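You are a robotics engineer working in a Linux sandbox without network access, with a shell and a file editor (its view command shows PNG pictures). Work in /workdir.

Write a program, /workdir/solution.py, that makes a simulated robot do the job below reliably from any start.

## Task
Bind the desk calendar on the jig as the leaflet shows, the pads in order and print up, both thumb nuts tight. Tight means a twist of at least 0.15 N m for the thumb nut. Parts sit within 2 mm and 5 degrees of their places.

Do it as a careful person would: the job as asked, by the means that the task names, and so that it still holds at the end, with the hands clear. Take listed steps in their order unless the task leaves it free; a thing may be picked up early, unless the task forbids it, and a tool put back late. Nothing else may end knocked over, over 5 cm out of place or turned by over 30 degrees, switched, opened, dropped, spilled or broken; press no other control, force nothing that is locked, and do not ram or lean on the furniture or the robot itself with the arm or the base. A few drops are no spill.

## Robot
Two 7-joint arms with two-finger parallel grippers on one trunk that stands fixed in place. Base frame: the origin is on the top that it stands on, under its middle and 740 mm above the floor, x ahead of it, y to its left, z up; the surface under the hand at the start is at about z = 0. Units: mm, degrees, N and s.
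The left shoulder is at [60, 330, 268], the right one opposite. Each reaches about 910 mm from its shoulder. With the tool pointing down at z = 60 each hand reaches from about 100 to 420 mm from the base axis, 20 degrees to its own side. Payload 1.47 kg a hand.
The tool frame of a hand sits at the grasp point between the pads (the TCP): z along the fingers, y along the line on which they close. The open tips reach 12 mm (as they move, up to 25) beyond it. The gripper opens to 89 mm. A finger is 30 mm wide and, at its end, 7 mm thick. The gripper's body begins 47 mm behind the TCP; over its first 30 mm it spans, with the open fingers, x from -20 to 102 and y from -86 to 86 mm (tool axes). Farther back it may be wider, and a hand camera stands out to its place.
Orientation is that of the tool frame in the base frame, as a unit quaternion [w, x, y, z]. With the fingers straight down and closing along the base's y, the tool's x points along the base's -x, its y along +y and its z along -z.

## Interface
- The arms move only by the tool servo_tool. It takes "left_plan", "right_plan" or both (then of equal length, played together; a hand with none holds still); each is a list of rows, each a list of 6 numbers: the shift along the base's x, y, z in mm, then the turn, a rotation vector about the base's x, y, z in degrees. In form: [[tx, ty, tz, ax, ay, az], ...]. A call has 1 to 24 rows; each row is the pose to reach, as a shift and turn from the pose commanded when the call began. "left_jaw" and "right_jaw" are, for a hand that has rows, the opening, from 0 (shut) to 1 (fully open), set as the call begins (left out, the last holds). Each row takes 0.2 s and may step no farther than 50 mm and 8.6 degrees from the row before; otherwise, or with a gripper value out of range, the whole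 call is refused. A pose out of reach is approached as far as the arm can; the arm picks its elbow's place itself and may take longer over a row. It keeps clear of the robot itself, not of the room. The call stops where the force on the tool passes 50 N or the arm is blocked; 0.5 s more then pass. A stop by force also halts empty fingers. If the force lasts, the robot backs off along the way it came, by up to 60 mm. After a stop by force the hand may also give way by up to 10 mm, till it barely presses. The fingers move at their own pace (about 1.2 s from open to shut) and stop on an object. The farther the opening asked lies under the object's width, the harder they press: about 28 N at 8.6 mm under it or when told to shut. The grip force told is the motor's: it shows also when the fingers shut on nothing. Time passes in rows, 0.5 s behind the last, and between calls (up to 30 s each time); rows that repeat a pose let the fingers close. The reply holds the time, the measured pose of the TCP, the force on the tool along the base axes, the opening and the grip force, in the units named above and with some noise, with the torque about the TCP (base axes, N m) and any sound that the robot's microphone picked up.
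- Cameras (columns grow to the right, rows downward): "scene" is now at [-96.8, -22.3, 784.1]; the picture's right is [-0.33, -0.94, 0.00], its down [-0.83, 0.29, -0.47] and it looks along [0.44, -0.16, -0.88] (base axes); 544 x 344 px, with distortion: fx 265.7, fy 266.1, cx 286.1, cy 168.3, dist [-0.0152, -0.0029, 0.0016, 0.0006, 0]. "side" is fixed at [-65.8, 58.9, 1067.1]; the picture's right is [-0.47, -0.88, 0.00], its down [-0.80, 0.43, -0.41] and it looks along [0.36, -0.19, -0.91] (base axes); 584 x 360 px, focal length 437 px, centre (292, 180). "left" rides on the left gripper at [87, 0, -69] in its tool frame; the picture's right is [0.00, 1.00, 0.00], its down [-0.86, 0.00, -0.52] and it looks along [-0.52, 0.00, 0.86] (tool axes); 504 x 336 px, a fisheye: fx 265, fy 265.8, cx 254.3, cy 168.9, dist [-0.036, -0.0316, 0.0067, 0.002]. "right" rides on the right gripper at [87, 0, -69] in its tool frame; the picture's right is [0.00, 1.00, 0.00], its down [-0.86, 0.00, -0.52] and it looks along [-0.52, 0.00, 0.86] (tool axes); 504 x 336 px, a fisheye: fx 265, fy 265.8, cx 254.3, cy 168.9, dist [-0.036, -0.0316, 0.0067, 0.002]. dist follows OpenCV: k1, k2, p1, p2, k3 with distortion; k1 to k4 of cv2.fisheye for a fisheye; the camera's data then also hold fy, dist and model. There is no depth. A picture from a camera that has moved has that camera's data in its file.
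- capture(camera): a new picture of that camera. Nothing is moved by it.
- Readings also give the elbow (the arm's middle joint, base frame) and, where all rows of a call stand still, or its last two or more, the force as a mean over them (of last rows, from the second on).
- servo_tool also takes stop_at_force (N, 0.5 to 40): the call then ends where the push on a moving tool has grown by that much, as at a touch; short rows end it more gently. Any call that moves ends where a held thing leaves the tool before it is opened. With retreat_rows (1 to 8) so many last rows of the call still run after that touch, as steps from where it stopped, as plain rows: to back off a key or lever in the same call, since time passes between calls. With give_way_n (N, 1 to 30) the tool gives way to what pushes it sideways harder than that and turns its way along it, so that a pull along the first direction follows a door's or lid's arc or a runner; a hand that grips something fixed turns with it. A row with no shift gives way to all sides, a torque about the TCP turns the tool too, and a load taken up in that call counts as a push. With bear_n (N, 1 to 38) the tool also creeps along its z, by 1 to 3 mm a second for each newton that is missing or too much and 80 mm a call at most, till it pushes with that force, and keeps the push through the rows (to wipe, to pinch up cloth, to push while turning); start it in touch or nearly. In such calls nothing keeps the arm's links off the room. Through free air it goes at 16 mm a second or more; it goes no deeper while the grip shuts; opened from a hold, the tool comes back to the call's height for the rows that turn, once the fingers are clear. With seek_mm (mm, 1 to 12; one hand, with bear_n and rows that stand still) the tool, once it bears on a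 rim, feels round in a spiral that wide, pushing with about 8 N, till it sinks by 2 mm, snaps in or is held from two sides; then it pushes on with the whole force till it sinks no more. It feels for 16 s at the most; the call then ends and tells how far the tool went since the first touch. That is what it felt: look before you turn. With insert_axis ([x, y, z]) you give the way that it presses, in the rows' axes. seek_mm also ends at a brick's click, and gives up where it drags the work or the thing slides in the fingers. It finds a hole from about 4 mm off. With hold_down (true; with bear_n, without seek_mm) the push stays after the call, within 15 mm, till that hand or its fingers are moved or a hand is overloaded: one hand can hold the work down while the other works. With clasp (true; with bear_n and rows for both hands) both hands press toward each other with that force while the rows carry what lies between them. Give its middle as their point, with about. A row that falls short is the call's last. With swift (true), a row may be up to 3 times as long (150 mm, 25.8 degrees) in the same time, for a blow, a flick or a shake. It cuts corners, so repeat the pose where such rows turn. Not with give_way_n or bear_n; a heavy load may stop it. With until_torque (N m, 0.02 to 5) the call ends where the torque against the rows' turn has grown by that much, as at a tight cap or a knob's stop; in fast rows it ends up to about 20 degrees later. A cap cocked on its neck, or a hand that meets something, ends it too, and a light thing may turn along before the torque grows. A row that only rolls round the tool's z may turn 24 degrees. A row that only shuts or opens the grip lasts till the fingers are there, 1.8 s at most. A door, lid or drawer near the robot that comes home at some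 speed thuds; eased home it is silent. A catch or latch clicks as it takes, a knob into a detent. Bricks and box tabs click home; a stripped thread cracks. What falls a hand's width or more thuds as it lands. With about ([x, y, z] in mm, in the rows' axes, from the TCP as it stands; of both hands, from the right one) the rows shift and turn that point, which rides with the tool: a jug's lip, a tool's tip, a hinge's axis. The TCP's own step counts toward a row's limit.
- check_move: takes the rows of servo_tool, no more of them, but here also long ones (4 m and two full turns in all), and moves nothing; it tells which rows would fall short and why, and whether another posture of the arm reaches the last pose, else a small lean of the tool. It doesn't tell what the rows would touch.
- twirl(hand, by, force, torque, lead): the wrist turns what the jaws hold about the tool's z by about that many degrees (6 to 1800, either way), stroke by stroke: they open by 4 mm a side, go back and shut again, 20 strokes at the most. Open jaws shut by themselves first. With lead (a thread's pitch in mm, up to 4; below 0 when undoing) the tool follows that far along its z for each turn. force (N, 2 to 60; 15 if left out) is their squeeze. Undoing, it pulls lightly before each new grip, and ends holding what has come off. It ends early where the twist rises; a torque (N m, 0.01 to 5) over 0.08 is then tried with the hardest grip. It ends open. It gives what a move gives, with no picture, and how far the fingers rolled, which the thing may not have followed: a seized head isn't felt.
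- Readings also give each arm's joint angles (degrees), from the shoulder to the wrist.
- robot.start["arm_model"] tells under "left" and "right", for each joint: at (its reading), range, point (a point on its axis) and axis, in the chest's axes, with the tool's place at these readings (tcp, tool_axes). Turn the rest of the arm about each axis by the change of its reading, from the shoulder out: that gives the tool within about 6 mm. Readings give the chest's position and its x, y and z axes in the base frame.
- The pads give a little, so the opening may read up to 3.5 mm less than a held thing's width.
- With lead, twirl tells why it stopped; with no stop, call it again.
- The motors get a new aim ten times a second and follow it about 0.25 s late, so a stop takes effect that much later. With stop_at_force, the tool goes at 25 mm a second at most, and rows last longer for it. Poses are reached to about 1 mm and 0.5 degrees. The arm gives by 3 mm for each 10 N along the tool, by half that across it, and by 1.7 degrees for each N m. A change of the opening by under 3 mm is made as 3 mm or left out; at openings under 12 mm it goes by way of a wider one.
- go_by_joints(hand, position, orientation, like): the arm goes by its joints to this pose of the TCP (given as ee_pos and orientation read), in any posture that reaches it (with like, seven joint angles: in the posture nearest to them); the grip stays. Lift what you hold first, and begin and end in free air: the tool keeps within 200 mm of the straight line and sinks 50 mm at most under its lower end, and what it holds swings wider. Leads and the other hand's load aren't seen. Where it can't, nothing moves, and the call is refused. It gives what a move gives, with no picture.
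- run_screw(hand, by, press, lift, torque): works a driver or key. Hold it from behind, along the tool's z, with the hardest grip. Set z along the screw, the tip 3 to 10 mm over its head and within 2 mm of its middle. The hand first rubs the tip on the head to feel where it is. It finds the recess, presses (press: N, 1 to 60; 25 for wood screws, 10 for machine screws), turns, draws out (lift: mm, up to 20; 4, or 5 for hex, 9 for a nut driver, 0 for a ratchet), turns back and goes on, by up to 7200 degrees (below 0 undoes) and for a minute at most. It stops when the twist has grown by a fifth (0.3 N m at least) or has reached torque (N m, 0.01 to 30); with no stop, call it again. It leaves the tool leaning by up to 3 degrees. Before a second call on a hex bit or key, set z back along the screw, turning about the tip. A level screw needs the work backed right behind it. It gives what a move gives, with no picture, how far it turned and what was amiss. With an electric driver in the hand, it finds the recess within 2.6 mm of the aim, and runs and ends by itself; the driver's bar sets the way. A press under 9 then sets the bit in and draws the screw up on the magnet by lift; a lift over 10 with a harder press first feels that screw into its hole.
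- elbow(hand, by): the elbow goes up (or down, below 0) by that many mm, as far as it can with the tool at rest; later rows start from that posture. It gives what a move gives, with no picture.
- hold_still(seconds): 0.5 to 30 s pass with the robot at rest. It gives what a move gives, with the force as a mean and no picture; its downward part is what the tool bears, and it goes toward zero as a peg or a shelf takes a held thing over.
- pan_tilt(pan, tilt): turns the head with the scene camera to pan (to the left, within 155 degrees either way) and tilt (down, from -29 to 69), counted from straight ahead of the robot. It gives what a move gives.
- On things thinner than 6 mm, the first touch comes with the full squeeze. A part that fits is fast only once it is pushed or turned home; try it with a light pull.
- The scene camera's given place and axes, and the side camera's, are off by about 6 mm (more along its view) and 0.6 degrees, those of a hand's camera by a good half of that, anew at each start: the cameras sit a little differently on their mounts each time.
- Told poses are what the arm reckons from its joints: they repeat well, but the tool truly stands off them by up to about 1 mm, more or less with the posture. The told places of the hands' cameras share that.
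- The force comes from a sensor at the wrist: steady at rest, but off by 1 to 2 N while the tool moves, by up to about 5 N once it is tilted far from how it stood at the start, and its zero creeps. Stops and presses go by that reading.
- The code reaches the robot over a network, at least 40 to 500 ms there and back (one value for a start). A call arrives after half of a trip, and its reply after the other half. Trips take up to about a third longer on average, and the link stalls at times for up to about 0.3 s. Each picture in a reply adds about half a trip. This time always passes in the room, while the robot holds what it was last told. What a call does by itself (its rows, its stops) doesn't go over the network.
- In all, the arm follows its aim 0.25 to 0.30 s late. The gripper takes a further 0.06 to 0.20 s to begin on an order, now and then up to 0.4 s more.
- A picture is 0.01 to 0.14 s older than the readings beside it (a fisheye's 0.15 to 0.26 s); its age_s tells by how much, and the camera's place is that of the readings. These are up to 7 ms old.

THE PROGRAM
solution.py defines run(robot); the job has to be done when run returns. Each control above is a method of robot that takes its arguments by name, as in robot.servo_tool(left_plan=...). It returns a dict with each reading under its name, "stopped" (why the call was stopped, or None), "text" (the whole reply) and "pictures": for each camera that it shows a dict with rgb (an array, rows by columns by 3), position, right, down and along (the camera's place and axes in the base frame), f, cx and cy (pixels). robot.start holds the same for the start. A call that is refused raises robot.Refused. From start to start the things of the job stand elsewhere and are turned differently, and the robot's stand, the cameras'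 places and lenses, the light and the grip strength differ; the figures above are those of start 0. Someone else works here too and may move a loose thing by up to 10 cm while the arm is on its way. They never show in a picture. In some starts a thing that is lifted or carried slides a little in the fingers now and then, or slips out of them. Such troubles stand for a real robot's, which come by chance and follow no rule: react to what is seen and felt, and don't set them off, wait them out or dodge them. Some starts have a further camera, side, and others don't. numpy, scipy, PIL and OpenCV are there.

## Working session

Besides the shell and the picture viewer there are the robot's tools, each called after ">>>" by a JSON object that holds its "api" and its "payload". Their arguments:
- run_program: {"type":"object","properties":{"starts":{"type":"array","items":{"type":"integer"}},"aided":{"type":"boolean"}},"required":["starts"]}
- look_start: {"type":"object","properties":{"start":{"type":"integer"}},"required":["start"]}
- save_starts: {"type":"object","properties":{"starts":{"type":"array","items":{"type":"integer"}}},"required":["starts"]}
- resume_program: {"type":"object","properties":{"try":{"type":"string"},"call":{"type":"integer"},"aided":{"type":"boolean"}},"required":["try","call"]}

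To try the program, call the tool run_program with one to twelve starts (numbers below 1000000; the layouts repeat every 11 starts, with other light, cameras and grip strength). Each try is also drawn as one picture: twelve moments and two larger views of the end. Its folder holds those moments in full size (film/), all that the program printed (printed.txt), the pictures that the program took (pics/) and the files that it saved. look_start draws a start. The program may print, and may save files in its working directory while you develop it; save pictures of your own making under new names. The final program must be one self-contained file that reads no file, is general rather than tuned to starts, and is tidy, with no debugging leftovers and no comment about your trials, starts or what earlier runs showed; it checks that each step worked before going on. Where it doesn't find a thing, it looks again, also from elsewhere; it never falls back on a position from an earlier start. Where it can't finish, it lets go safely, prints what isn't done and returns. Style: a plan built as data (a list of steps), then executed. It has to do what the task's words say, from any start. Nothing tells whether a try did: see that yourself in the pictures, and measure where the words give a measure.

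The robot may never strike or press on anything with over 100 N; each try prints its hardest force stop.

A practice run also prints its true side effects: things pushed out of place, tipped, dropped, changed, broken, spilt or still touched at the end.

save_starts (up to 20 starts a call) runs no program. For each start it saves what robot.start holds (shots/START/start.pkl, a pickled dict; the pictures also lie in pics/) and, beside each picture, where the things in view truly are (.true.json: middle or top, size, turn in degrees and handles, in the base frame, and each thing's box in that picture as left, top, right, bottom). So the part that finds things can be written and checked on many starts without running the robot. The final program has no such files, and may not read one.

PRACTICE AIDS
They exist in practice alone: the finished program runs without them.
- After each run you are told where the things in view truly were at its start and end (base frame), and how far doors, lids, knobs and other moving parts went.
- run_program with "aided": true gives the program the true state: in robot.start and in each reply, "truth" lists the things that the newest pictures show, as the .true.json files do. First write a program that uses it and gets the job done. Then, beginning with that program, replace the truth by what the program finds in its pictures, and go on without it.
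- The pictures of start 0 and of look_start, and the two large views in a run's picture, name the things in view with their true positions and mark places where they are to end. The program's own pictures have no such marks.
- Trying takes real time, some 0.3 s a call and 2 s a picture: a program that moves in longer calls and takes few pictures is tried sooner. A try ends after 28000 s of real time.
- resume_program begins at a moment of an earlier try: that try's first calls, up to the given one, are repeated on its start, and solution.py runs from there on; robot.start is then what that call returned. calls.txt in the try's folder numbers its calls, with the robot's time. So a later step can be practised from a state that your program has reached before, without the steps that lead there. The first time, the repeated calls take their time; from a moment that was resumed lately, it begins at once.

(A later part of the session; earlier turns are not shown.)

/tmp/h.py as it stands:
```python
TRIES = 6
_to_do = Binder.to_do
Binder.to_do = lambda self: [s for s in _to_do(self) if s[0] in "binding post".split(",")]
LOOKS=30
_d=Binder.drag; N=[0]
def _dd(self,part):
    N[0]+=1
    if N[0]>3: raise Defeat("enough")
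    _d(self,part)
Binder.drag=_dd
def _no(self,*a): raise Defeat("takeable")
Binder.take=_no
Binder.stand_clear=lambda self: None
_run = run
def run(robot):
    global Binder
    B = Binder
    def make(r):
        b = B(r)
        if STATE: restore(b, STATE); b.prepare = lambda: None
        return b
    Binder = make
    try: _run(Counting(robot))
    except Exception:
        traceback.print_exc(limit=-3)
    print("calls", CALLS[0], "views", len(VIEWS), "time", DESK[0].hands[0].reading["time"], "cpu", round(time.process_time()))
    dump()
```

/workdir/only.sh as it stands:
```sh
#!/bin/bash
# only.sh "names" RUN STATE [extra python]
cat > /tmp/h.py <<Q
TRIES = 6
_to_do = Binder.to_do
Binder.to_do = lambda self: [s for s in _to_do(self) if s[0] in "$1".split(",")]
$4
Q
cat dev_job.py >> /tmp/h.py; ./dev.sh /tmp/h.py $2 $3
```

```bash
cd /workdir && cat src/5_hand.py src/6_space.py
```

```text
# ---------------------------------------------------------------- the hands

class Hand:
    """One arm with its gripper and its camera."""

    def __init__(self, robot, side, reading):
        self.robot, self.side, self.reading = robot, side, reading
        self.arm = Arm(side, reading)
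        self.mount = np.zeros(6)
        self.jig = None     # where the jig stands as this hand reckons
        self.part = None    # what it holds
        self.grip = None    # the tool's pose in the frame of that part
        self.sure = False   # whether a picture has borne that grip out
        self.trail = []     # where its tool has been since it last came by the joints

    def read(self, name):
        return np.array(self.reading[f"{self.side}_{name}"], float)

    @property
    def pose(self):
        pose = shift(*self.read("ee_pos"))
        pose[:3, :3] = Rotation.from_quat(np.roll(self.read("orientation"), -1)).as_matrix()
        return pose

    @property
    def posture(self):
        return self.read("joint angles")

    @property
    def opening(self):
        return float(self.read("opening"))

    def call(self, control, **arguments):
        """Calls one of the robot's controls, and tells why it was stopped, or None."""
        try:
            reply = getattr(self.robot, control)(**arguments)
        except self.robot.Refused as refusal:
            raise Refusal(f"the robot refused {control}: {refusal}") from None
        self.reading.update(reply)
        if self.slipped:
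            raise Trouble(f"the {self.part.name} slipped out of the fingers")
        return reply.get("stopped")

    @property
    def slipped(self):
        """Whether the fingers have closed past the part that they held."""
        return self.part is not None and self.opening < width_in(self.part.name, self.grip) - 4.5

    def photograph(self):
        """A new picture. Its place is reckoned from the TCP, so that what it shows and what the
        fingers do share one frame."""
        self.call("capture", camera=self.side)
        picture = self.reading["pictures"][self.side]
        axes = np.array([picture["right"], picture["down"], picture["along"]]).T
        return dict(picture, position=self.read("ee_pos") - axes @ TCP_IN_CAMERA)

    def play(self, rows, opening=None, **stops):
        if not self.trail or apart(self.trail[-1], self.pose) > 15:
            self.trail.append(self.pose)
        if opening is not None:
            stops[f"{self.side}_jaw"] = float(np.clip(opening / FULL_OPENING, 0, 1))
        return self.call("servo_tool", **{f"{self.side}_plan": np.round(rows, 3).tolist()}, **stops)

    def slide(self, goal, row=30.0, opening=None, **stops):
        """Goes straight toward goal in rows of this length, and tells what stopped it, or None."""
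        while True:
            step = difference(self.pose, goal)
            count = int(max(np.linalg.norm(step[:3]) / row, np.linalg.norm(step[3:]) / 7)) + 1
            shares = np.arange(1, min(count, 23) + 1) / count
            stopped = self.play(np.outer(np.r_[shares, shares[-1]], step), opening, **stops)
            if stopped or count <= 23:
                return stopped
            if np.abs(difference(self.pose, goal)).sum() > np.abs(step).sum() - 2:
                return "the arm gets no farther"

    def move(self, goal, row=30.0, opening=None, **stops):
        """Goes straight to goal, through what should be free air; back again if goal is out of reach."""
        start = self.pose
        for _ in range(2):
            stopped = self.slide(goal, row, opening, **stops)
            if stopped:
                raise Trouble(f"the {self.side} hand did not get through ({stopped})")
            if np.abs(difference(self.pose, goal)).max() < 4:
                return
        self.slide(start, row)
        raise Trouble(f"the {self.side} hand did not get through (out of reach)")

    def trace(self, poses):
        """Goes through these poses, which lie a row apart, in what should be free air."""
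        for first in range(0, len(poses), 22):
            rows = [difference(self.pose, pose) for pose in poses[first:first + 22]]
            stopped = self.play(rows + rows[-1:])
            if stopped or np.abs(difference(self.pose, poses[first:first + 22][-1])).max() > 4:
                raise Trouble(f"the {self.side} hand did not get through ({stopped or 'out of reach'})")

    def settle(self, goal, row=10.0):
        """Goes to a goal nearby as exactly as the joints, which stick a little, allow."""
        for _ in range(3):
            self.move(goal, row)
            error = difference(self.pose, goal)
            if np.hypot(*error[:2]) < 0.5 and np.abs(error[2:]).max() < 1:
                return

    def lower(self, depth, row=1.5, force=3.0):
        """Goes down by depth or till something is touched, and tells whether that happened."""
        return self.slide(shift(z=-depth) @ self.pose, row, stop_at_force=force) is not None

    def ease_down(self, goal, enough, force, gain):
        """Lowers the tool toward goal till it is under the height enough, and tells whether it got
        there. Where it is held up, it eases off and tries beside: the way that it was pushed, and
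        in a widening spiral, which begins anew wherever it gets deeper by gain."""
        centre, deepest, tries = goal, np.inf, 0
        self.settle(at_height(goal, self.pose[2, 3]))
        aim, free = goal, self.read("force")
        while tries < 16:
            self.slide(aim, 2.0, stop_at_force=force)
            if self.pose[2, 3] < enough:
                return True
            if self.pose[2, 3] < deepest - gain:
                centre, deepest, tries = aim, self.pose[2, 3], 0
            tries += 1
            push = self.read("force") - free
            centre = shift(*np.clip(0.4 * push[:2], -0.8, 0.8)) @ centre if push[2] > 2.5 else centre
            bearing, radius = 2.4 * tries, 0.5 * np.sqrt(tries)
            aim = nudged(centre, radius * np.array([np.cos(bearing), np.sin(bearing), 0, 0, 0, 0.4 * np.sin(tries)]))
            self.slide(shift(z=2 + 0.7 * max(push[2] - 1, 0)) @ self.pose)
            for _ in range(2):
                self.slide(at_height(aim, self.pose[2, 3]))
        return False

    @property
    def aloft(self):
        return self.pose[2, 3] > TRAVEL_HEIGHT - 15

    def rise(self, row=25.0):
        """Goes straight up to the height for travel. Where the robot is in its own way, the hand goes
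        back along its trail till it can."""
        trail = list(self.trail)
        while not self.aloft:
            stopped = self.slide(above(self.pose), row)
            if stopped or not (self.aloft or trail):
                raise Trouble(f"the {self.side} hand cannot rise ({stopped or 'out of reach'})")
            if not self.aloft:
                back = trail.pop()
                self.slide(at_height(back, max(back[2, 3], self.pose[2, 3])), 9.0, stop_at_force=6.0)

    def draw(self, way):
        """Presses lightly on what is under the fingertips, and goes along this shift as it does."""
        self.play([(*way * max(row, 0) / 14, 0, 0, 0) for row in range(-4, 15)], bear_n=4)

    def jaws(self, opening):
        self.play(np.zeros((4 + int(abs(opening - self.opening) / 12), 6)), opening)

    def twirl(self):
        """Gives the nut between the fingers two turns, and returns the twist that stopped them, if any."""
        stopped = self.call("twirl", hand=self.side, by=720, force=25, torque=TIGHTENING_TORQUE,
                            lead=THREAD_PITCH) or ""
        told = re.search(r"([0-9.]+) N m", stopped)
        return float(told[1]) if told else TIGHTENING_TORQUE * ("torque asked" in stopped)

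    def go(self, posture):
        """Goes to this posture by the joints. Where the robot finds no way to it, the arm goes so
        till it is some degrees short of it, and the tool goes straight on from there."""
        way = posture - self.posture
        for short in (0, 20, 40):
            stop = posture - way * min(1.0, short / np.abs(way).max())
            pose = self.arm.tool_at(stop)
            orientation = np.roll(Rotation.from_matrix(pose[:3, :3]).as_quat(), 1)
            try:
                stopped = self.call("go_by_joints", hand=self.side, position=pose[:3, 3].tolist(),
                                    orientation=orientation.tolist(), like=np.round(stop, 2).tolist())
            except Refusal:
                continue
            self.trail = []
            if stopped:
                raise Trouble(f"the {self.side} arm was stopped on its way ({stopped})")
            if short:
                self.move(self.arm.tool_at(posture))
            return
        raise Trouble(f"the robot finds no way for its {self.side} arm")

    def load(self):
        """Balls round the held part, in the tool frame."""
        if self.part is None:
            return None
        centres = carry(inverse(self.grip), points_in(self.part.name, 22))
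        return np.c_[centres, np.full(len(centres), 5.0)]


@dataclass(eq=False)
class Part:
    name: str
    pose: np.ndarray
    grain: float = 0.0      # of the picture that told this pose
    step: tuple = None      # the step of the plan that has bound it, if any
    print_down: bool = False
    balks: int = 0          # how often the fingers have failed to get hold of it where it lies

    def update(self, seen):
        """Takes the sighting's pose; of poses that look alike, the one nearest to its own."""
        poses = [seen.pose]
        if on_edge(seen):
            poses += [seen.pose @ shift(z=SHEETS[self.name].size[2]) @ turn(y=180)]
        if self.name == "header bar":
            poses += [pose @ turn(z=180) for pose in poses]
        elif self.name in BRASS and abs(seen.pose[2, 2]) > 0.5:
            poses = [seen.pose @ turn(z=spin) for spin in range(0, 360, 90 if self.name == "binding post" else 1)]
        self.pose = max(poses, key=lambda pose: np.sum(pose[:3, :3] * self.pose[:3, :3]))
        self.grain = seen.grain

    def boxes(self):
        bodies = SHAPES[self.name][0]
        return [box(self.pose, *zip(body.min(axis=0) * (1, 1, 0), body.max(axis=0))) for body in bodies]


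def rack_boxes(card):
    """The piece of pad board, with its two rails, that a card lies on."""
    foot = level(card[0, 3], card[1, 3], 0, yaw_of(card))
    rails = [box(foot, (-47, 47), (y - 6, y + 6), (0, RAIL_HEIGHT)) for y in (-50, 50)]
    return rails + [box(foot, (-47, 47), (-93, 93), (0, 7))]


# ---------------------------------------------------------------- moving about the desk

class Desk:
    """The robot at its desk: what stands where, and how the arms get about in it."""

    def __init__(self, robot):
        self.robot = robot
        reading = dict(robot.start)
        self.hands = [Hand(robot, side, reading) for side in ("left", "right")]
        self.jig = None
        self.leaflet = None
        self.parts = []
        self.racks = {}     # for a sheet's name, boxes round the rack that it was found on
        self.lifted = set()  # the names of the parts that have been picked up
        self.parking = {}

    def other(self, hand):
        return self.hands[hand is self.hands[0]]

    def loose(self, *names):
        held = [hand.part for hand in self.hands]
        return [part for part in self.parts if part.name in names and not part.step and part not in held]

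    def in_the_way(self):
        """The loose parts that lie on the jig or lean on it, sheets first."""
        return [part for part in self.loose(*SHEETS) + self.loose(*BRASS)
                if apart(part.pose, self.jig) < 100 and (part.pose[2, 3] > 20 or propped(part.name, part.pose))]

    def bound_brass(self):
        return [(part.name, part.pose) for part in self.parts if part.step and part.name in BRASS]

    def missing(self):
        """The names of the parts that are not on record as often as the plan needs them."""
        needed, known = [name for name, _ in PLAN], [part.name for part in self.parts]
        return [name for name in dict.fromkeys(needed) if known.count(name) < needed.count(name)]

    def stack(self):
        """The height of what is bound so far."""
        return JIG_SIZE[2] + sum(SHEETS[part.name].size[2] for part in self.parts if part.step and part.name in SHEETS)

    def fixtures(self):
        """Boxes round the jig, its foot and the racks."""
        return [box(self.jig, (-26, 26), (-85, 85), (0, 30)), box(self.jig, (-10, 10), (-101, 101), (0, 7)),
                *itertools.chain(*self.racks.values())]

    def low_boxes(self, *skipped):
        """Boxes round the desk itself and all that is on it but the skipped parts."""
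        return [box(np.eye(4), (-2000, 2000), (-2000, 2000), (-99, -9)), *self.fixtures(),
                *(part_box for part in self.parts if part not in skipped for part_box in part.boxes())]

    def ease(self, hand, postures, opening, low, idle=None, load=None):
        """How freely the arm holds these postures: 1 with room to spare, under 0 when it does not.
        idle is the other arm's posture, if not its present one."""
        other = self.other(hand)
        centres, radii = hand.arm.balls(postures, opening, load)
        beyond, sizes = other.arm.balls(other.posture if idle is None else idle, FULL_OPENING)
        robot = np.vstack([np.c_[beyond[0], sizes], MAST_BALLS, HEAD_BALLS])
        link = np.r_[ARM_BALLS[:, 0], np.full(len(radii) - len(ARM_BALLS), 7)]
        shoulder, arm, wrist, tool, forearm = (
            (centres[:, links], radii[links])
            for links in (link <= 2, link >= 2, link >= 5, link == 7, (link == 5) | (link == 6)))
        return min(
            1.0,
            gap_to_boxes(*arm, room_boxes(self.jig)) / 40,
            gap_to_boxes(*arm, [leaflet_box(self.leaflet)]) / 25,
            gap_between(*arm, robot[:, :3], robot[:, 3]) / 35,
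            gap_between(*wrist, *shoulder) / 35,
            gap_to_boxes(*forearm, low) / 30,
            ((centres[..., 2] - radii)[:, (link >= 3) & (radii > 15)].min() - 10) / 7,
            gap_to_boxes(*tool, low) / 7,
            min(hand.arm.comfort(posture) for posture in np.atleast_2d(postures)) / 20)

    def reach(self, hand, poses, opening, low, idle=None, beat=0.0):
        """The ease and the first posture of the best way through these poses, if it beats beat."""
        best = (beat, None)
        gripper = gripper_balls(opening)
        centres = np.array([carry(pose, gripper[:, :3]) for pose in poses])
        most = min(1.0, gap_to_boxes(centres, gripper[:, 3], [*low, leaflet_box(self.leaflet)]) / 7)
        for swivel in (0, -20, 20, -40, 40, -60):
            strain = abs(swivel) / 400
            first = hand.arm.solve(poses[0], swivel) if most - strain > best[0] else None
            if first is None and swivel == 0:
                break
            postures = None if first is None else hand.arm.through(first, poses)
            if postures is not None:
                ease = self.ease(hand, postures, opening, low, idle) - strain
                best = (ease, first) if ease > best[0] else best
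        return best

    def way_ease(self, hand, start, goal):
        """The ease of the way from one posture to another, as go_by_joints takes it."""
        postures = np.linspace(start, goal, int(np.abs(goal - start).max() / 5) + 3)
        track = (hand.arm.links(postures)[:, 7] @ hand.arm.tool)[:, :3, 3]
        stray = np.linalg.norm(track - np.linspace(track[0], track[-1], len(track)), axis=1).max()
        if stray > 170 or track[:, 2].min() < max(min(track[0, 2], track[-1, 2]), TRAVEL_HEIGHT) - 30:
            return -1.0
        return self.ease(hand, postures[1:], hand.opening, self.low_boxes(hand.part), load=hand.load())

    def route(self, hand, start, goal):
        """The postures that lead from start to goal: by way of another one where the direct way is tight."""
        here, there = (self.way_ease(hand, end, end) for end in (start, goal))
        least, ease, route = min(here, LEAST_EASE), self.way_ease(hand, start, goal), [goal]
        chance = np.random.default_rng(0)
        for wanted in np.linspace(max(least, 0.8 * min(here, there)), least, 1000 if there >= least else 0):
            if ease >= wanted:
                return route
            shares = chance.uniform(0.25, 0.75) + chance.uniform(-0.3, 0.3, 7) * (0.3, 1, 0.3, 1, 1, 1, 1)
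            via = start + shares * (goal - start) + chance.normal(size=7) * (12, 12, 8, 25, 0, 0, 20)
            via[4:6] = 0, 180 - via[3] - via[1] * np.cos(np.radians(via[2]))
            first = self.way_ease(hand, start, via)
            both = min(first, self.way_ease(hand, via, goal)) if first > ease else -1
            if both > ease:
                ease, route = both, [via, goal]
        raise Trouble(f"the {hand.side} arm has no free way")

    def travel(self, hand, goal):
        """Takes the arm to this posture, high over all that is on the desk."""
        hand.rise()
        if np.abs(goal - hand.posture).max() > 2:
            for posture in self.route(hand, hand.posture, goal):
                hand.go(posture)
            hand.call("hold_still", seconds=0.5)

    def low_track(self, hand, goal):
        """Tool poses, a row apart, that take the hand's load toward this posture just clear of
        what is on the desk: what slips out then does not fall far."""
        start = hand.arm.follow(hand.posture, above(hand.pose))
        if start is None:
            raise Trouble(f"the {hand.side} arm cannot lift its load")
        track, route = [hand.pose], self.route(hand, start, goal)
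        for begin, end in zip([start, *route], route):
            for tool in hand.arm.links(np.linspace(begin, end, 300))[:, 7] @ hand.arm.tool:
                step = difference(track[-1], tool)
                if np.hypot(*step[:2]) > 22 or np.linalg.norm(step[3:]) > 6:
                    track.append(tool)
        track.append(hand.arm.tool_at(goal))
        balls = np.vstack([gripper_balls(hand.opening), hand.load()])
        things = self.low_boxes(hand.part) + [box(np.eye(4), (-2000, 2000), (-2000, 2000), (-99, RAIL_HEIGHT))]
        heights = [next((z for z in np.arange(40, TRAVEL_HEIGHT, 5) if gap_to_boxes(
            carry(at_height(tool, z), balls[:, :3])[None], balls[:, 3], things) > 10), TRAVEL_HEIGHT) for tool in track]
        rows = np.arange(len(track))
        ramps = np.array(heights) - 15 * np.maximum(np.abs(rows - rows[:, None]) - 1, 0)
        return [at_height(tool, z) for tool, z in zip(track, ramps.max(axis=1))]

    def haul(self, hand, goal, ahead):
        """Carries the hand's load to under this posture, by the low way if that leaves the arm
        fit for the poses ahead, else by the high one."""
        track, low = self.low_track(hand, goal), self.low_boxes(hand.part)
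        planned, postures = hand.arm.through(goal, ahead), hand.arm.through(hand.posture, track + ahead)
        wanted = min(0.4, 0.7 * self.ease(hand, [hand.posture, *planned], hand.opening, low))
        if postures is not None and self.ease(hand, postures, hand.opening, low) > max(wanted, LEAST_EASE) and (
                gap_to_boxes(*hand.arm.balls(postures, hand.opening, hand.load()), [leaflet_box(self.leaflet)]) > 5):
            hand.move(track[0], 15.0)
            hand.trace(track[1:])
        else:
            self.travel(hand, goal)

    def parks(self, hand):
        """Postures in which the arm may wait on its own side: two plain ones, and two with the
        shoulder turned out of the other arm's way."""
        if hand in self.parking:
            return self.parking[hand]
        found, room = [], [*room_boxes(self.jig), leaflet_box(self.leaflet)]
        for swivels in ((0, 25), (-135,)):
            roomy = []
            for bearing in (45, 30, 10, -10):
                foot = level(*hand.arm.shoulder[:2], 0, hand.arm.outward * bearing)
                postures = (hand.arm.solve(foot @ level(330, 0, 230, 180) @ DOWN, swivel) for swivel in swivels)
                roomy += [posture for posture in postures if posture is not None and gap_to_boxes(
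                    *hand.arm.balls(posture, FULL_OPENING), room) > 28][:1]
            found += roomy[:1] + roomy[1:][-1:]
        self.parking[hand] = found or [hand.posture]
        return self.parking[hand]

    def park(self, hand, posture=None):
        posture = self.parks(hand)[0] if posture is None else posture
        if np.abs(hand.posture - posture).max() > 15:
            self.travel(hand, posture)

    def make_room(self, hand, idle=None):
        """Parks the other arm; this one steps aside first if it is in the way of that."""
        try:
            self.park(self.other(hand), idle)
        except Trouble:
            self.park(hand)
            self.park(self.other(hand), idle)


def above(tool):
    """This tool pose, raised to the height for travel."""
    return at_height(tool, TRAVEL_HEIGHT)
```

```bash
cd /workdir && cat src/7a_grips.py
```

```text
# ---------------------------------------------------------------- how to take a part

@dataclass
class Choice:
    """One way to take a part to a seat."""
    merit: float
    hand: Hand
    grip: np.ndarray        # the tool's pose in the part's frame
    idle: np.ndarray        # the other arm's posture meanwhile
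    posture: np.ndarray     # the arm's posture above the part
    way: np.ndarray = None  # for a stroke, the shift from its beginning to its end


def width_of(name):
    return {"binding post": 2 * POST_RADIUS, "thumb nut": 2 * NUT_RADIUS}.get(name) or SHEETS[name].size[0]


def slant_of(name, grip):
    """How far a sheet is turned about its length from lying square between the fingers."""
    across, along = np.degrees(np.arctan2((grip[2, 1], grip[0, 2]), (grip[0, 1], -grip[2, 2])))
    return along + wrapped(across - along, 180) if name in SHEETS else 0.0


def width_in(name, grip):
    slant = np.radians(abs(slant_of(name, grip)))
    return width_of(name) * abs(np.cos(slant)) + (SHEETS[name].size[2] * np.sin(slant) if name in SHEETS else 0)


def clear_opening(name):
    return width_of(name) + 15


def grip_at(name, along, height, yaw, tilt):
    """The tool's pose with the middle of its fingertips so far along a line across the part, and
    their lowest corner at this height; a tilt raises the camera's side."""
    tips = shift(along, 0, height + FINGER_WIDTH / 2 * abs(np.sin(np.radians(tilt))))
    return turn(z=yaw) @ tips @ DOWN @ turn(y=tilt) @ shift(z=-tip_depth(width_of(name)))


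def grips_of(part, to_bind):
    """The grips on a part as pairs of a strain and the tool's pose in the part's frame: those with
    which it can be bound, or those that only get it out of an awkward place or right it."""
    name, yaws = part.name, range(0, 360, 15)
    if name in SHEETS:
        return grips_of_sheet(part, to_bind)
    if toppled(part):
        return [] if to_bind else grips_of_toppled(part)
    if name == "thumb nut":
        ways = [(0, 0)] if to_bind else [(-7, 0), (7, 0), (-5, 15), (6, 12), (-6, -12), (-7, 30), (7, -27)]
        return [(abs(tilt) / 100, grip_at(name, along, 3.5, yaw, tilt)) for along, tilt in ways for yaw in yaws]
    return [(abs(tilt) / 70, grip_at(name, 5, 30 - abs(tilt) / 8, yaw, tilt))
            for tilt in (0, 15, 30, -20) for yaw in yaws]


def grips_of_sheet(part, to_bind):
    """Grips across a sheet, with the fingers closing level; they reach under it where there is room.
    A sheet that lies print down is taken near one end, with the tool leaning far, to be turned over."""
    name, grips = part.name, []
    slant = np.degrees(np.arctan2(-part.pose[2, 0], part.pose[2, 2]))
    square = inverse(resting(name, slant))
    places = (0, -12, 12, -23, 23) if to_bind else (0, -35, 35, -55, 55)
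    for yaw, tilt, along in itertools.product((90, -90), (0, 10, 20, 30, 40, -10, -20), places):
        room = carry(part.pose @ square @ turn(z=yaw), (along, 0, 0))[2]
        middle = along + FINGER_WIDTH / 2 * np.sign(tilt) * (1 - np.cos(np.radians(tilt)))
        for strain, height in ((0.0, -2.5 - 0.05 * abs(tilt)), (0.3, SHEETS[name].size[2] / 2 - 2)):
            if strain or room > 6:
                grip = square @ grip_at(name, middle, height, yaw, tilt)
                grips.append((strain + abs(tilt) / 80 + abs(along) / 200, grip))
    if part.print_down and abs(slant) <= SQUARE:
        grips += [(-1.0, grip_at(name, 32, SHEETS[name].size[2] / 2 - 2, yaw, tilt))
                  for yaw in (90, -90) for tilt in (50, 58)]
    return [] if to_bind and (part.print_down or abs(slant) > SQUARE) else grips


def grips_of_toppled(part):
    """Grips with which toppled brass can be turned toward upright, and some that only move it."""
    name = part.name
    tilt = next((tilt for tilt in BRASS[name] if abs(tilt - tilt_of(part.pose)) <= 4), tilt_of(part.pose))
    rest = resting(name, tilt)
    x, _, z = carry(rest, middle_of_brass(name))
    grips = [(0.0, grip_at(name, along, height, 180, lean)) for along, height, lean in RIGHTING.get(tilt, ())]
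    grips += [(0.7, shift(x) @ grip_at(name, along, max(0.5, z - 13), yaw, lean))
              for along in (0, -9, 9) for yaw in (0, 180) for lean in (0, 15)]
    return [(strain, turn(z=spin) @ inverse(rest) @ grip)
            for strain, grip in grips for spin in (range(0, 360, 30) if tilt == 180 else (0,))]


def rest_for(name, grip):
    """How a part that is held so is set down: a sheet that is held aslant so that it falls flat, and
    brass as nearly upright as the hand can lean over the desk."""
    if name in SHEETS:
        slant = slant_of(name, grip)
        return resting(name, np.clip(slant, -52, 52) if abs(slant) > SQUARE else 0)
    square = turn(z=-yaw_of(grip))
    ahead, _, up = (square @ grip)[:3, 2]
    lean = np.degrees(np.arctan2(-ahead, -up))
    return inverse(square) @ resting(name, -lean if lean < -40 else min(0, MOST_LEAN - lean)) @ square


def serves(hand):
    """Whether the held part can be bound with this grip: a sheet has to be held square and near its
    middle, a post from above and a nut on the tool's axis."""
    name = hand.part.name
    tips = carry(hand.grip, (0, 0, tip_depth(width_of(name))))
    if not hand.sure or hand.part.print_down:
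        return False
    if name == "thumb nut":
        return np.hypot(*tips[:2]) < 3 and tilt_of(hand.grip) > 175
    if name == "binding post":
        return tilt_of(hand.grip) > 140 and tips[2] > 18
    return abs(tips[1]) < 32 and abs(slant_of(name, hand.grip)) <= SQUARE


def seats_of(name, slot, stack):
    """The poses in the jig's frame in which this part may go on a stack so high."""
    if name == "binding post":
        return [level(POCKET_X, POCKET_YS[slot], JIG_SIZE[2] - POCKET_DEPTH, yaw) for yaw in range(0, 360, 90)]
    if name == "thumb nut":
        return [level(POCKET_X, POCKET_YS[slot], stack, yaw) for yaw in range(0, 360, 30)]
    hole_x = SHEETS[name].hole_x
    return [level(POCKET_X - hole_x, 0, stack, yaw) for yaw in ((0,) if hole_x else (0, 180))]


def spare_seats(desk, part):
    """Poses in the jig's frame at the roomiest place on the desk between the arms. As the part was
    of no use as it lay, its own place counts as taken, and a quarter turn from there comes first."""
    things = [*desk.low_boxes()[1:], leaflet_box(desk.leaflet @ shift(-30))]
    spots = [(x, y, 15.0) for x in range(230, 440, 20) for y in range(-220, 160, 20)]
    x, y, _ = max(spots, key=lambda spot: gap_to_boxes(np.array([[spot]]), 0, things))
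    return [inverse(desk.jig) @ level(x, y, 0, yaw_of(part.pose) + yaw) for yaw in range(90, 450, 30)]


def overturning(name, grip):
    """Whether a sheet is held so as to be turned over."""
    return name in SHEETS and abs(grip[1, 2]) > 0.71


def poses_at(hand, name, grip, seat):
    """The tool's poses just over a seat, with the turns that start a nut on its post or that swing
    a sheet over its far end like a page."""
    over = hand.jig @ shift(z=10) @ seat
    if overturning(name, grip):
        way = -np.sign(grip[1, 2])
        half = way * SHEETS[name].size[1] / 2
        return [over @ shift(y=(2 * share - 1) * half) @ turn(x=way * OVERTURN * share) @ shift(y=half) @ grip
                for share in np.linspace(0, 1, 9)]
    screwed = name == "thumb nut" and seat[2, 3] > JIG_SIZE[2]
    return [over @ grip @ turn(z=roll) for roll in ((0, 65, 130, 195) if screwed else (0,))]


def best_seat(desk, hand, part, grip, seats, idle=None, beat=0.0):
    """The ease, the posture above it and the seat that suit this grip best."""
    best, low, rest = (beat, None, None), desk.low_boxes(part), rest_for(part.name, grip)
    for seat in seats:
        poses = poses_at(hand, part.name, grip, seat @ rest)
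        ease, posture = desk.reach(hand, [above(poses[0]), *poses], clear_opening(part.name), low, idle, best[0])
        if posture is not None:
            best = (ease, posture, seat @ rest)
    return best


def hidden(part, tool, low):
    """Whether something stands between the part and the camera as the hand comes down to it."""
    line = np.linspace(part.pose[:3, 3] + (0, 0, 8), carry(shift(z=35) @ tool, CAMERA_IN_TOOL), 12)
    return gap_to_boxes(line[None, 1:], 9, low) < 0


def shunned(hand, tool, mishaps):
    """The strain that is added for a tool pose near those at which this hand has failed."""
    return sum(0.4 * np.exp(-(np.linalg.norm(difference(failed, tool)) / 30) ** 2)
               for culprit, failed in mishaps if culprit is hand)


def choose(desk, part, seats, grips, mishaps):
    """The best way to take this part to one of the seats, or None."""
    options, low = [], desk.low_boxes(part)
    for hand, (strain, grip) in itertools.product(desk.hands, grips):
        strain += 0.3 * hidden(part, part.pose @ grip, low) + shunned(hand, part.pose @ grip, mishaps)
        for index, idle in enumerate(desk.parks(desk.other(hand))):
            bother = 0.05 * index + (0.05 + abs(idle[2]) / 1000) * (np.abs(desk.other(hand).posture - idle).max() > 15)
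            options.append((strain + bother, hand, idle, grip))
    best, opening = None, clear_opening(part.name)
    for strain, hand, idle, grip in sorted(options, key=lambda option: option[0]):
        beat = LEAST_EASE if best is None else best.merit + strain + 0.03
        if beat >= 1:
            break
        tool = part.pose @ grip
        ease, posture = desk.reach(hand, [above(tool), shift(z=3) @ tool], opening, low, idle, beat)
        if posture is not None:
            seat_ease, seat_posture, _ = best_seat(desk, hand, part, grip, seats, idle, beat)
            if seat_posture is not None:
                best = Choice(min(ease, seat_ease) - strain, hand, grip, idle, posture)
    return best


def choose_drag(desk, part, mishaps):
    """The best way to get a part out of a tight place with shut fingers, or None. They are pressed on
    the part and draw it along; a lying post would roll under them, so that is pushed where there is room."""
    points, low = carry(part.pose, points_in(part.name, 15)), desk.low_boxes(part)
    points[:, 2] = np.maximum(points[:, 2], points[:, 2].min() + 3)
    middle = (points.min(axis=0) + points.max(axis=0)) / 2
    things = [leaflet_box(desk.leaflet), *(thing for thing in low if top_of(thing) > points[:, 2].min())]
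    spare = (desk.jig @ spare_seats(desk, part)[0])[:3, 3]

    def promise(way):
        gaps = [min(30, gap_to_boxes((points + share * way)[None], 0, things)) for share in (0.2, 0.4, 0.6, 0.8, 1)]
        return np.mean(gaps) + 2 * min(gaps) - np.linalg.norm((middle + way - spare)[:2]) / 10

    ways = sorted((carry(turn(z=bearing), (DRAG, 0, 0)) for bearing in range(0, 360, 15)), key=promise, reverse=True)
    lying = [post for post in desk.loose("binding post") if toppled(post) and not propped(post.name, post.pose)]
    shoves = [((promise(ways[0]) - promise(way)) / 60 + strain, poses)
              for way in ways if part in lying for strain, poses in pushes(part, middle, way, low)]
    return (choose_stroke(desk, part.pose, shoves, desk.low_boxes(*lying), mishaps)
            or choose_stroke(desk, part.pose, pulls(part, middle, ways[0], low), low, mishaps))


def pushes(part, middle, way, low):
    """Strokes that begin behind the part, and push it this way with the fingers' flat or their edge."""
    points, bearing = carry(part.pose, points_in(part.name, 15)), np.degrees(np.arctan2(way[1], way[0]))
    behind, gripper = ((points - middle) @ unit(way)).min(), gripper_balls(0)
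    sides = [(yaw, 13, aside) for yaw in (90, -90) for aside in (0, -6, 6, -11, 11)] + [(0, 21, 0), (180, 21, 0)]
    for yaw, room, aside in sides:
        x, y, _ = middle + (behind - room) * unit(way)
        tool = poking(level(x, y, part.pose[2, 3] - 3, bearing + yaw) @ shift(aside))
        if gap_to_boxes(carry(tool, gripper[:, :3])[None], gripper[:, 3], low) > 2:
            yield (room + abs(aside)) / 80, [shift(*share * way) @ tool for share in (0, 0.5, 1)]


def pulls(part, middle, way, low):
    """Strokes that begin on top of the part, and draw it this way."""
    contacts = [middle + along * part.pose[:3, 1] for along in ((0, -35, 35) if part.name in SHEETS else (0,))]
    surface, strokes = carry(part.pose, points_in(part.name, 4)), []
    for contact, yaw, aside, lean in itertools.product(contacts, range(0, 360, 30), (0, -12, 12), (0, 25)):
        height = surface[np.hypot(*(surface - contact)[:, :2].T) < 10, 2].max()
        tool = poking(level(*contact[:2], height + 2 + lean / 4, yaw) @ shift(aside), lean)
        strain = (lean + abs(aside) + np.linalg.norm(contact - middle) / 2) / 100 + 0.3 * hidden(part, tool, low)
        strokes.append((strain, [tool, shift(*way) @ tool]))
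    return strokes


def poking(place, lean=0.0):
    """The tool's pose with the tips of its shut fingers at this level pose."""
    return place @ DOWN @ turn(y=lean) @ shift(z=-tip_depth(0))


def choose_stroke(desk, frame, strokes, low, mishaps=()):
    """The best of these strokes with shut fingers, each a strain and the tool's poses, or None.
    The choice's grip is the first pose in this frame."""
    best = None
    for hand, (strain, poses) in itertools.product(desk.hands, strokes):
        strain += shunned(hand, poses[0], mishaps)
        for idle in desk.parks(desk.other(hand)):
            beat = LEAST_EASE if best is None else best.merit + strain + 0.03
            ease, posture = desk.reach(hand, [above(poses[0]), *poses, above(poses[-1])], 0.0, low, idle, beat)
            if posture is not None:
                way = (poses[-1] - poses[0])[:3, 3]
                best = Choice(ease - strain, hand, inverse(frame) @ poses[0], idle, posture, way)
    return best
```

```bash
cd /workdir && cat src/8_job.py src/9_run.py; cat dev.sh dev_job.py
```

```text
# ---------------------------------------------------------------- the job

class Binder:
    """Carries out the steps of the plan."""

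    def __init__(self, robot):
        self.desk = Desk(robot)
        self.eyes = Lookout(self.desk)
        self.mishaps = []   # hands, each with a tool pose at which it failed to take a part

    def to_do(self):
        """The steps of the plan whose part is not in its place yet."""
        done = [part.step for part in self.desk.parts]
        return [step for step in PLAN if step not in done]

    def persist(self, action):
        """Tries an action till it has worked."""
        for attempt in range(TRIES):
            try:
                if attempt:
                    self.recover()
                return action()
            except Trouble as trouble:
                print(f"Setback: {trouble}.")
        raise Defeat(f"a step failed {TRIES} times")

    def recover(self):
        """Raises the hands after a trouble; what they still hold stays in them."""
        for hand in self.desk.hands:
            if hand.slipped:
                part, hand.part = hand.part, None
                part.pose = hand.pose @ inverse(hand.grip)
                self.eyes.lose(part)
            hand.rise(9.0)

    def prepare(self):
        if self.desk.jig is None:
            self.eyes.find_jig()
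        self.find_parts([view for hand in self.desk.hands if hand.jig is None for view in self.eyes.calibrate(hand)])

    def find_parts(self, views=()):
        """Searches till all parts are on record, and rummages now and then if that takes long."""
        for looks in self.eyes.search(views):
            if looks in RUMMAGE_AFTER:
                self.rummage()

    def rummage(self):
        """Nudges what may be a fallen part that cannot be made out as it lies."""
        fallen, place = self.desk.lifted.intersection(self.desk.missing()), self.eyes.suspect()
        if fallen & SHEETS.keys() and self.eyes.lost_at_jig():
            for side, y in itertools.product((-1, 1), (0, -80, 80)):
                self.sweep(side, y)
            self.eyes.start_afresh()
        elif fallen & BRASS.keys() and place is not None:
            self.drag(Part("thumb nut", shift(*place - (0, 0, NUT_HEIGHT / 2))))
            self.eyes.start_afresh()

    def sweep(self, side, y):
        """Passes shut fingers over one edge of the jig, down its side and away from it. That lays
        flat a sheet which stands against the jig."""
        desk, top = self.desk, self.desk.stack() + 4
        beside = 48 * side - 4
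        path = [shift(x, 0, z - top) for x, z in ((0, top), (beside, top), (beside, 19), (beside + 60 * side, 19))]
        strokes = [(0.0, [desk.jig @ step @ poking(level(0, y, top, yaw)) for step in path]) for yaw in (0, 180)]
        choice = choose_stroke(desk, desk.jig, strokes, desk.low_boxes())
        if choice is not None:
            hand = self.go_to(choice)
            hand.jaws(0.0)
            for step, downward in zip(path, (True, False, True, False)):
                if hand.slide(hand.jig @ step @ choice.grip, 5.0, stop_at_force=4.0):
                    if downward:
                        hand.draw(side * DRAG * hand.jig[:3, 0])
                    break
            hand.rise(12.0)

    def advance(self):
        """Carries out the first step of the plan that is still open."""
        name, slot = self.to_do()[0]
        desk, seats = self.desk, seats_of(name, slot, self.desk.stack())
        if desk.missing() and self.eyes.lost_at_jig() and self.review(name, seats[0]):
            if name == "thumb nut":
                self.finish(*self.return_to(seats), name)
        else:
            hand, seat = self.deliver(name, seats)
            {"binding post": self.set_post, "thumb nut": self.start_nut}.get(name, self.thread)(hand, seat)
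            self.eyes.lose(self.let_go(hand, seat))
            self.finish(hand, seat, name)
        desk.parts.append(Part(name, desk.jig @ seats[0], step=(name, slot)))

    def finish(self, hand, seat, name):
        """Tightens the part if it is a nut, draws the hand back and sees that the part is in its seat."""
        if name == "thumb nut":
            self.tighten(hand, seat)
        hand.move(shift(z=45) @ hand.pose, 9.0)
        view = self.eyes.look(hand)
        if not self.eyes.in_seat(view, name, hand.jig @ seat):
            raise Trouble(f"the {name} is not seen in its place")
        self.eyes.check_posts([view])

    def review(self, name, seat):
        """Looks at the jig after a part was lost there, and tells whether the part of this name is in
        its seat after all, or for a nut, on its post."""
        desk, eyes = self.desk, self.eyes
        views = list(filter(None, (eyes.look_at(desk.jig[:3, 3], closer) for closer in (False, True))))
        places = [shift(z=z) @ desk.jig @ seat for z in ((0, 5) if name == "thumb nut" else (0,))]
        if name in BRASS:
            places = [place for place in places if not any(lacks_brass(view, name, place) for view in views)]
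        seated = name in desk.missing() and any(eyes.in_seat(view, name, place) for view in views for place in places)
        if not seated:
            self.find_parts(views)
        eyes.check_posts(views)
        return seated

    def return_to(self, seats):
        """Brings an open hand to over a nut that is on its post, and returns that hand and the seat."""
        desk = self.desk
        nut, grip = Part("thumb nut", desk.jig @ seats[0]), grip_at("thumb nut", 0, 3.5, 0, 0)
        choice = choose(desk, nut, seats, [(0.0, turn(z=yaw) @ grip) for yaw in range(0, 360, 30)], [])
        if choice is None:
            raise Trouble("no hand can get at the nut")
        _, choice.posture, seat = best_seat(desk, choice.hand, nut, grip, seats, choice.idle)
        return self.go_to(choice), seat

    def deliver(self, name, seats):
        """Brings a part of this name to above a seat, and returns the hand and that seat. A part
        that cannot go on as it is held, or was only in the way, is set down."""
        for _ in range(7):
            hand = next((hand for hand in self.desk.hands if hand.part), None) or self.fetch(name, seats)
            seat = self.bring(hand, seats) if hand.part.name == name and serves(hand) else None
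            if seat is not None:
                return hand, seat
            self.set_aside(hand)
        raise Trouble(f"no grip on the {name} serves")

    def fetch(self, name, seats):
        """Picks up what is in the way at the jig, or else the nearest part of this name, and returns
        the hand that holds it. Where it lies awkwardly, any grip will do that gets it to a better
        place, or it is dragged out first."""
        desk = self.desk
        for _ in range(4):
            self.find_parts()
            nearest = sorted(desk.loose(name), key=lambda part: (toppled(part), apart(part.pose, desk.jig @ seats[0])))
            for part in desk.in_the_way()[:1] or nearest:
                choice = choose(desk, part, seats, grips_of(part, True), self.mishaps) if part.name == name else None
                if choice is None or choice.merit < (0.5 if name == "thumb nut" else 0.0):
                    relay = choose(desk, part, spare_seats(desk, part), grips_of(part, False), self.mishaps)
                    choice = relay if relay and (choice is None or relay.merit > choice.merit + 0.1) else choice
                if choice is not None and part.balks < 2:
                    self.take(part, choice)
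                    return choice.hand
            self.drag(part)
        raise Trouble(f"no hand can take the {part.name}")

    def drag(self, part):
        """Sets shut fingers down on the part or behind it, and draws it toward a freer place."""
        choice = choose_drag(self.desk, part, self.mishaps)
        if choice is not None:
            hand = self.approach(part, choice)
            hand.move(shift(z=25) @ part.pose @ choice.grip, 20.0, 0.0)
            if hand.lower(40):
                hand.draw(choice.way)
            hand.rise(12.0)
        self.eyes.lose(part)

    def go_to(self, choice):
        """Takes the chosen hand to its posture, and returns it."""
        self.desk.make_room(choice.hand, choice.idle)
        self.desk.travel(choice.hand, choice.posture)
        return choice.hand

    def approach(self, part, choice):
        """Goes to above the part and, if it is on record, looks at it again. This way to it counts as
        a mishap till it has worked."""
        self.mishaps.append((choice.hand, part.pose @ choice.grip))
        hand = self.go_to(choice)
        if part in self.desk.parts:
            self.eyes.locate(hand, part, 20.0)
        return hand

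    def take(self, part, choice):
        """Looks at the part twice on the way down to it, grips it and lifts it a little."""
        hand, name = self.approach(part, choice), part.name
        hand.move(shift(z=35) @ part.pose @ choice.grip, 20.0, clear_opening(name))
        self.eyes.locate(hand, part, 10.0)
        tool = part.pose @ choice.grip
        hand.settle(shift(z=25) @ tool)
        part.balks += 1
        if hand.slide(tool, 4.0, stop_at_force=6.0) and hand.pose[2, 3] > tool[2, 3] + 2.5:
            raise Trouble(f"the fingers met something on their way to the {name}")
        hand.jaws(max(0.0, width_in(name, choice.grip) - 9))
        if not width_in(name, choice.grip) - 4.5 < hand.opening < width_of(name) + 3:
            hand.jaws(clear_opening(name))
            raise Trouble(f"the fingers did not close on the {name}")
        self.mishaps.pop()
        self.desk.lifted.add(name)
        part.balks = 0
        hand.part, hand.grip, hand.sure = part, inverse(part.pose) @ hand.pose, False
        hand.move(shift(z=25) @ hand.pose, 6.0)
        self.eyes.inspect(hand)

    def bring(self, hand, seats):
        """Carries the held part to above the seat that suits best, and returns that seat, or None
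        if it can get to none."""
        _, posture, seat = best_seat(self.desk, hand, hand.part, hand.grip, seats)
        if posture is not None:
            self.desk.haul(hand, posture, poses_at(hand, hand.part.name, hand.grip, seat))
        return seat

    def hover(self, hand, pose):
        """Holds the part at this pose in the jig's frame, and sees that it still sits well in the fingers."""
        hand.move(hand.jig @ pose @ hand.grip, 20.0)
        self.eyes.inspect(hand)
        if not serves(hand):
            raise Trouble(f"the {hand.part.name} has shifted in the fingers")

    def let_go(self, hand, seat):
        """Opens the fingers, and returns the part that they held."""
        part, hand.part = hand.part, None
        part.pose = hand.jig @ seat
        hand.jaws(clear_opening(part.name))
        return part

    def set_aside(self, hand):
        """Sets the held part down on a free place of the desk."""
        seat = self.bring(hand, spare_seats(self.desk, hand.part))
        if seat is None:
            raise Trouble(f"there is no place to set the {hand.part.name} down")
        for pose in poses_at(hand, hand.part.name, hand.grip, seat):
            hand.move(pose, 20.0)
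        hand.lower(18)
        part = self.let_go(hand, seat)
        if tilt_of(seat) > SQUARE or overturning(part.name, hand.grip) or not hand.sure:
            self.eyes.lose(part)
        hand.move(shift(z=45) @ hand.pose, 9.0)

    def set_post(self, hand, seat):
        """Stands the post on the jig beside its pocket, to feel the top and to see both at one
        level, then lowers it into the pocket."""
        name = hand.part.name
        beside = shift(0, -20 * np.sign(seat[1, 3]), POCKET_DEPTH) @ seat
        self.hover(hand, shift(z=10) @ beside)
        hand.move(hand.jig @ shift(z=6) @ beside @ hand.grip)
        if not hand.lower(14):
            raise Trouble("the post does not meet the jig")
        top, view = hand.pose[2, 3], self.eyes.look(hand)
        post = hand.pose @ inverse(hand.grip)
        jig = fit(without(view, [(name, post)]), "jig", hand.jig, (2, 2, 1, 0.3, 0.3, 0.5), 2.0).pose
        post[2, 3] = jig[2, 3] + JIG_SIZE[2]
        hand.grip = inverse(fit(view, name, post, (2, 2, 0, 1, 1, 5), 2.0).pose) @ hand.pose
        hand.move(shift(z=3) @ hand.pose)
        if not hand.ease_down(jig @ shift(z=-3) @ seat @ hand.grip, top - POCKET_DEPTH + 1.5, 3.0, 0.45):
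            raise Trouble("the post does not go into its pocket")

    def thread(self, hand, seat):
        """Lowers a sheet over both posts, till the fingertips are just above the stack."""
        over = at_height(seat, POST_TOP)
        self.hover(hand, shift(z=12) @ over)
        hand.move(hand.jig @ shift(z=5) @ over @ hand.grip)
        goal = hand.jig @ shift(z=3) @ seat @ hand.grip
        if not hand.ease_down(goal, goal[2, 3] + 2.5, 7.0, 2.5):
            raise Trouble(f"the {hand.part.name} does not go down the posts")

    def start_nut(self, hand, seat):
        """Sets the nut on its post and starts it on the thread under a light push."""
        over = at_height(seat, POST_TOP)
        self.hover(hand, shift(z=10) @ over)
        hand.settle(hand.jig @ shift(z=4) @ over @ hand.grip)
        if not hand.lower(14, 1.0, 4.0):
            raise Trouble("the nut does not meet its post")
        for _ in range(3):
            hand.play([(0, 0, 0, 0, 0, -8 * row) for row in range(1, 9)], bear_n=5)

    def tighten(self, hand, seat):
        """Spins the nut down till its twist is felt. The tool wanders as it rolls, so it is set
        back on the post's axis, with the fingertips clear of the bar, before every two turns."""
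        name = "thumb nut"
        x, y, z = (hand.jig @ seat)[:3, 3]
        for _ in range(10):
            hand.jaws(clear_opening(name))
            hand.settle(level(x, y, z + 5.5 + tip_depth(width_of(name)), yaw_of(hand.pose)) @ DOWN)
            if hand.twirl() > 1.2 * TIGHT:
                return
        raise Trouble("the nut does not get tight")

    def stand_clear(self):
        """Sets down what is still held, and parks the arms."""
        self.recover()
        for hand in self.desk.hands:
            if hand.part:
                self.set_aside(hand)
        for hand in self.desk.hands if self.desk.jig is not None else ():
            self.desk.park(hand)


def run(robot):
    binder = Binder(robot)
    try:
        binder.persist(binder.prepare)
        for _ in range(2 * len(PLAN)):
            if binder.to_do():
                binder.persist(binder.advance)
    except Defeat as defeat:
        print(f"Giving up: {defeat}.")
    try:
        binder.persist(binder.stand_clear)
    except Defeat as defeat:
        print(f"The arms are not parked: {defeat}.")
    left = ", ".join(name for name, _ in binder.to_do())
    print(f"Not yet bound: {left}." if left else "The calendar is bound.")
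#!/bin/bash
# dev.sh HOOK [RUN STATE]: builds solution.py with the hook, from a saved state if given
cd /workdir
cat devcommon.py > /tmp/hook.py
if [ -n "$2" ]; then python3 - "$2" "$3" >> /tmp/hook.py <<'P'
import pickle,sys,base64,glob
d=glob.glob('runs/'+sys.argv[1]+'*')[0]; label,S=pickle.load(open(d+'/states.pkl','rb'))[int(sys.argv[2])]
print('STATE = pickle.loads(base64.b64decode(%r))'%base64.b64encode(pickle.dumps(S))); print(d,label,'call',S['calls'],file=sys.stderr)
P
fi
cat $1 >> /tmp/hook.py; ./build.sh /tmp/hook.py
_run = run
def run(robot):
    global Binder
    B = Binder
    def make(r):
        b = B(r)
        if STATE: restore(b, STATE); b.prepare = lambda: None
        return b
    Binder = make
    try: _run(Counting(robot))
    except Exception:
        traceback.print_exc(limit=-3)
    print("calls", CALLS[0], "views", len(VIEWS), "time", DESK[0].hands[0].reading["time"], "cpu", round(time.process_time()))
    dump()
```

```bash
cd /workdir && ./only.sh "binding post" 048_start150 5; ls runs | grep 048
```

```text
048_start147
048_start148
048_start149
048_start150
048_start151
048_start152
048_start153
048_start154
048_start155
048_start156
048_start157
048_start158runs/048_start150 ('advance', 'binding post', 1) call 185
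```

>>> {"api": "resume_program", "payload": {"try": "048_start150", "call": 185, "aided": true}}

```text
start 150: the program ran to its end; ended at 570 s after 112 calls; force stops 0; side effects: none; picture: runs/049_start150/film.png
truly, at the start (base frame, mm): back board middle [366.0, -445.0, 19.0], turned -100.0 degrees; orange pad middle [195.0, 167.0, 20.0], turned -72.0 degrees; yellow pad middle [457.0, -461.0, 20.0], turned -100.0 degrees; pink pad middle [371.0, 226.0, 20.0], turned -72.0 degrees; blue pad middle [274.0, -429.0, 20.0], turned -100.0 degrees; green cover middle [283.0, 197.0, 19.0], turned -72.0 degrees; walnut header bar middle [449.0, -124.0, 5.0], turned 167.0 degrees; binding post middle [402.0, -46.0, 25.0], turned -165.0 degrees; binding post middle [494.0, 27.0, 25.0], turned 47.0 degrees; thumb nut middle [198.0, -220.0, 7.0], turned 13.0 degrees; thumb nut middle [451.0, -210.0, 7.0], turned -12.0 degrees; leaflet middle [641.0, -110.0, 133.0], turned -90.0 degrees; pad board middle [366.0, -445.0, 9.0], turned -100.0 degrees; pocket notebook middle [647.0, -580.0, 6.0], turned -86.0 degrees; pad board middle [283.0, 197.0, 9.0], turned -72.0 degrees
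truly, at the end (base frame, mm): back board middle [366.0, -445.0, 19.0], turned -100.0 degrees; orange pad middle [195.0, 167.0, 20.0], turned -72.0 degrees; yellow pad middle [457.0, -461.0, 20.0], turned -100.0 degrees; pink pad middle [371.0, 226.0, 20.0], turned -72.0 degrees; blue pad middle [274.0, -429.0, 20.0], turned -100.0 degrees; green cover middle [283.0, 197.0, 19.0], turned -72.0 degrees; walnut header bar middle [449.0, -124.0, 5.0], turned 167.0 degrees; binding post middle [350.0, -130.0, 51.0], turned 179.0 degrees; binding post middle [350.0, -220.0, 51.0], turned -90.0 degrees; thumb nut middle [198.0, -220.0, 7.0], turned 13.0 degrees; thumb nut middle [451.0, -210.0, 7.0], turned -12.0 degrees; pad board middle [283.0, 197.0, 9.0], turned -72.0 degrees; pad board middle [366.0, -445.0, 9.0], turned -100.0 degrees; twine ball middle [677.0, 390.0, 37.0], turned -86.0 degrees; pocket notebook middle [647.0, -580.0, 6.0], turned -86.0 degrees
The calendar is bound.
calls 297 views 24 time 569.6 cpu 35
```

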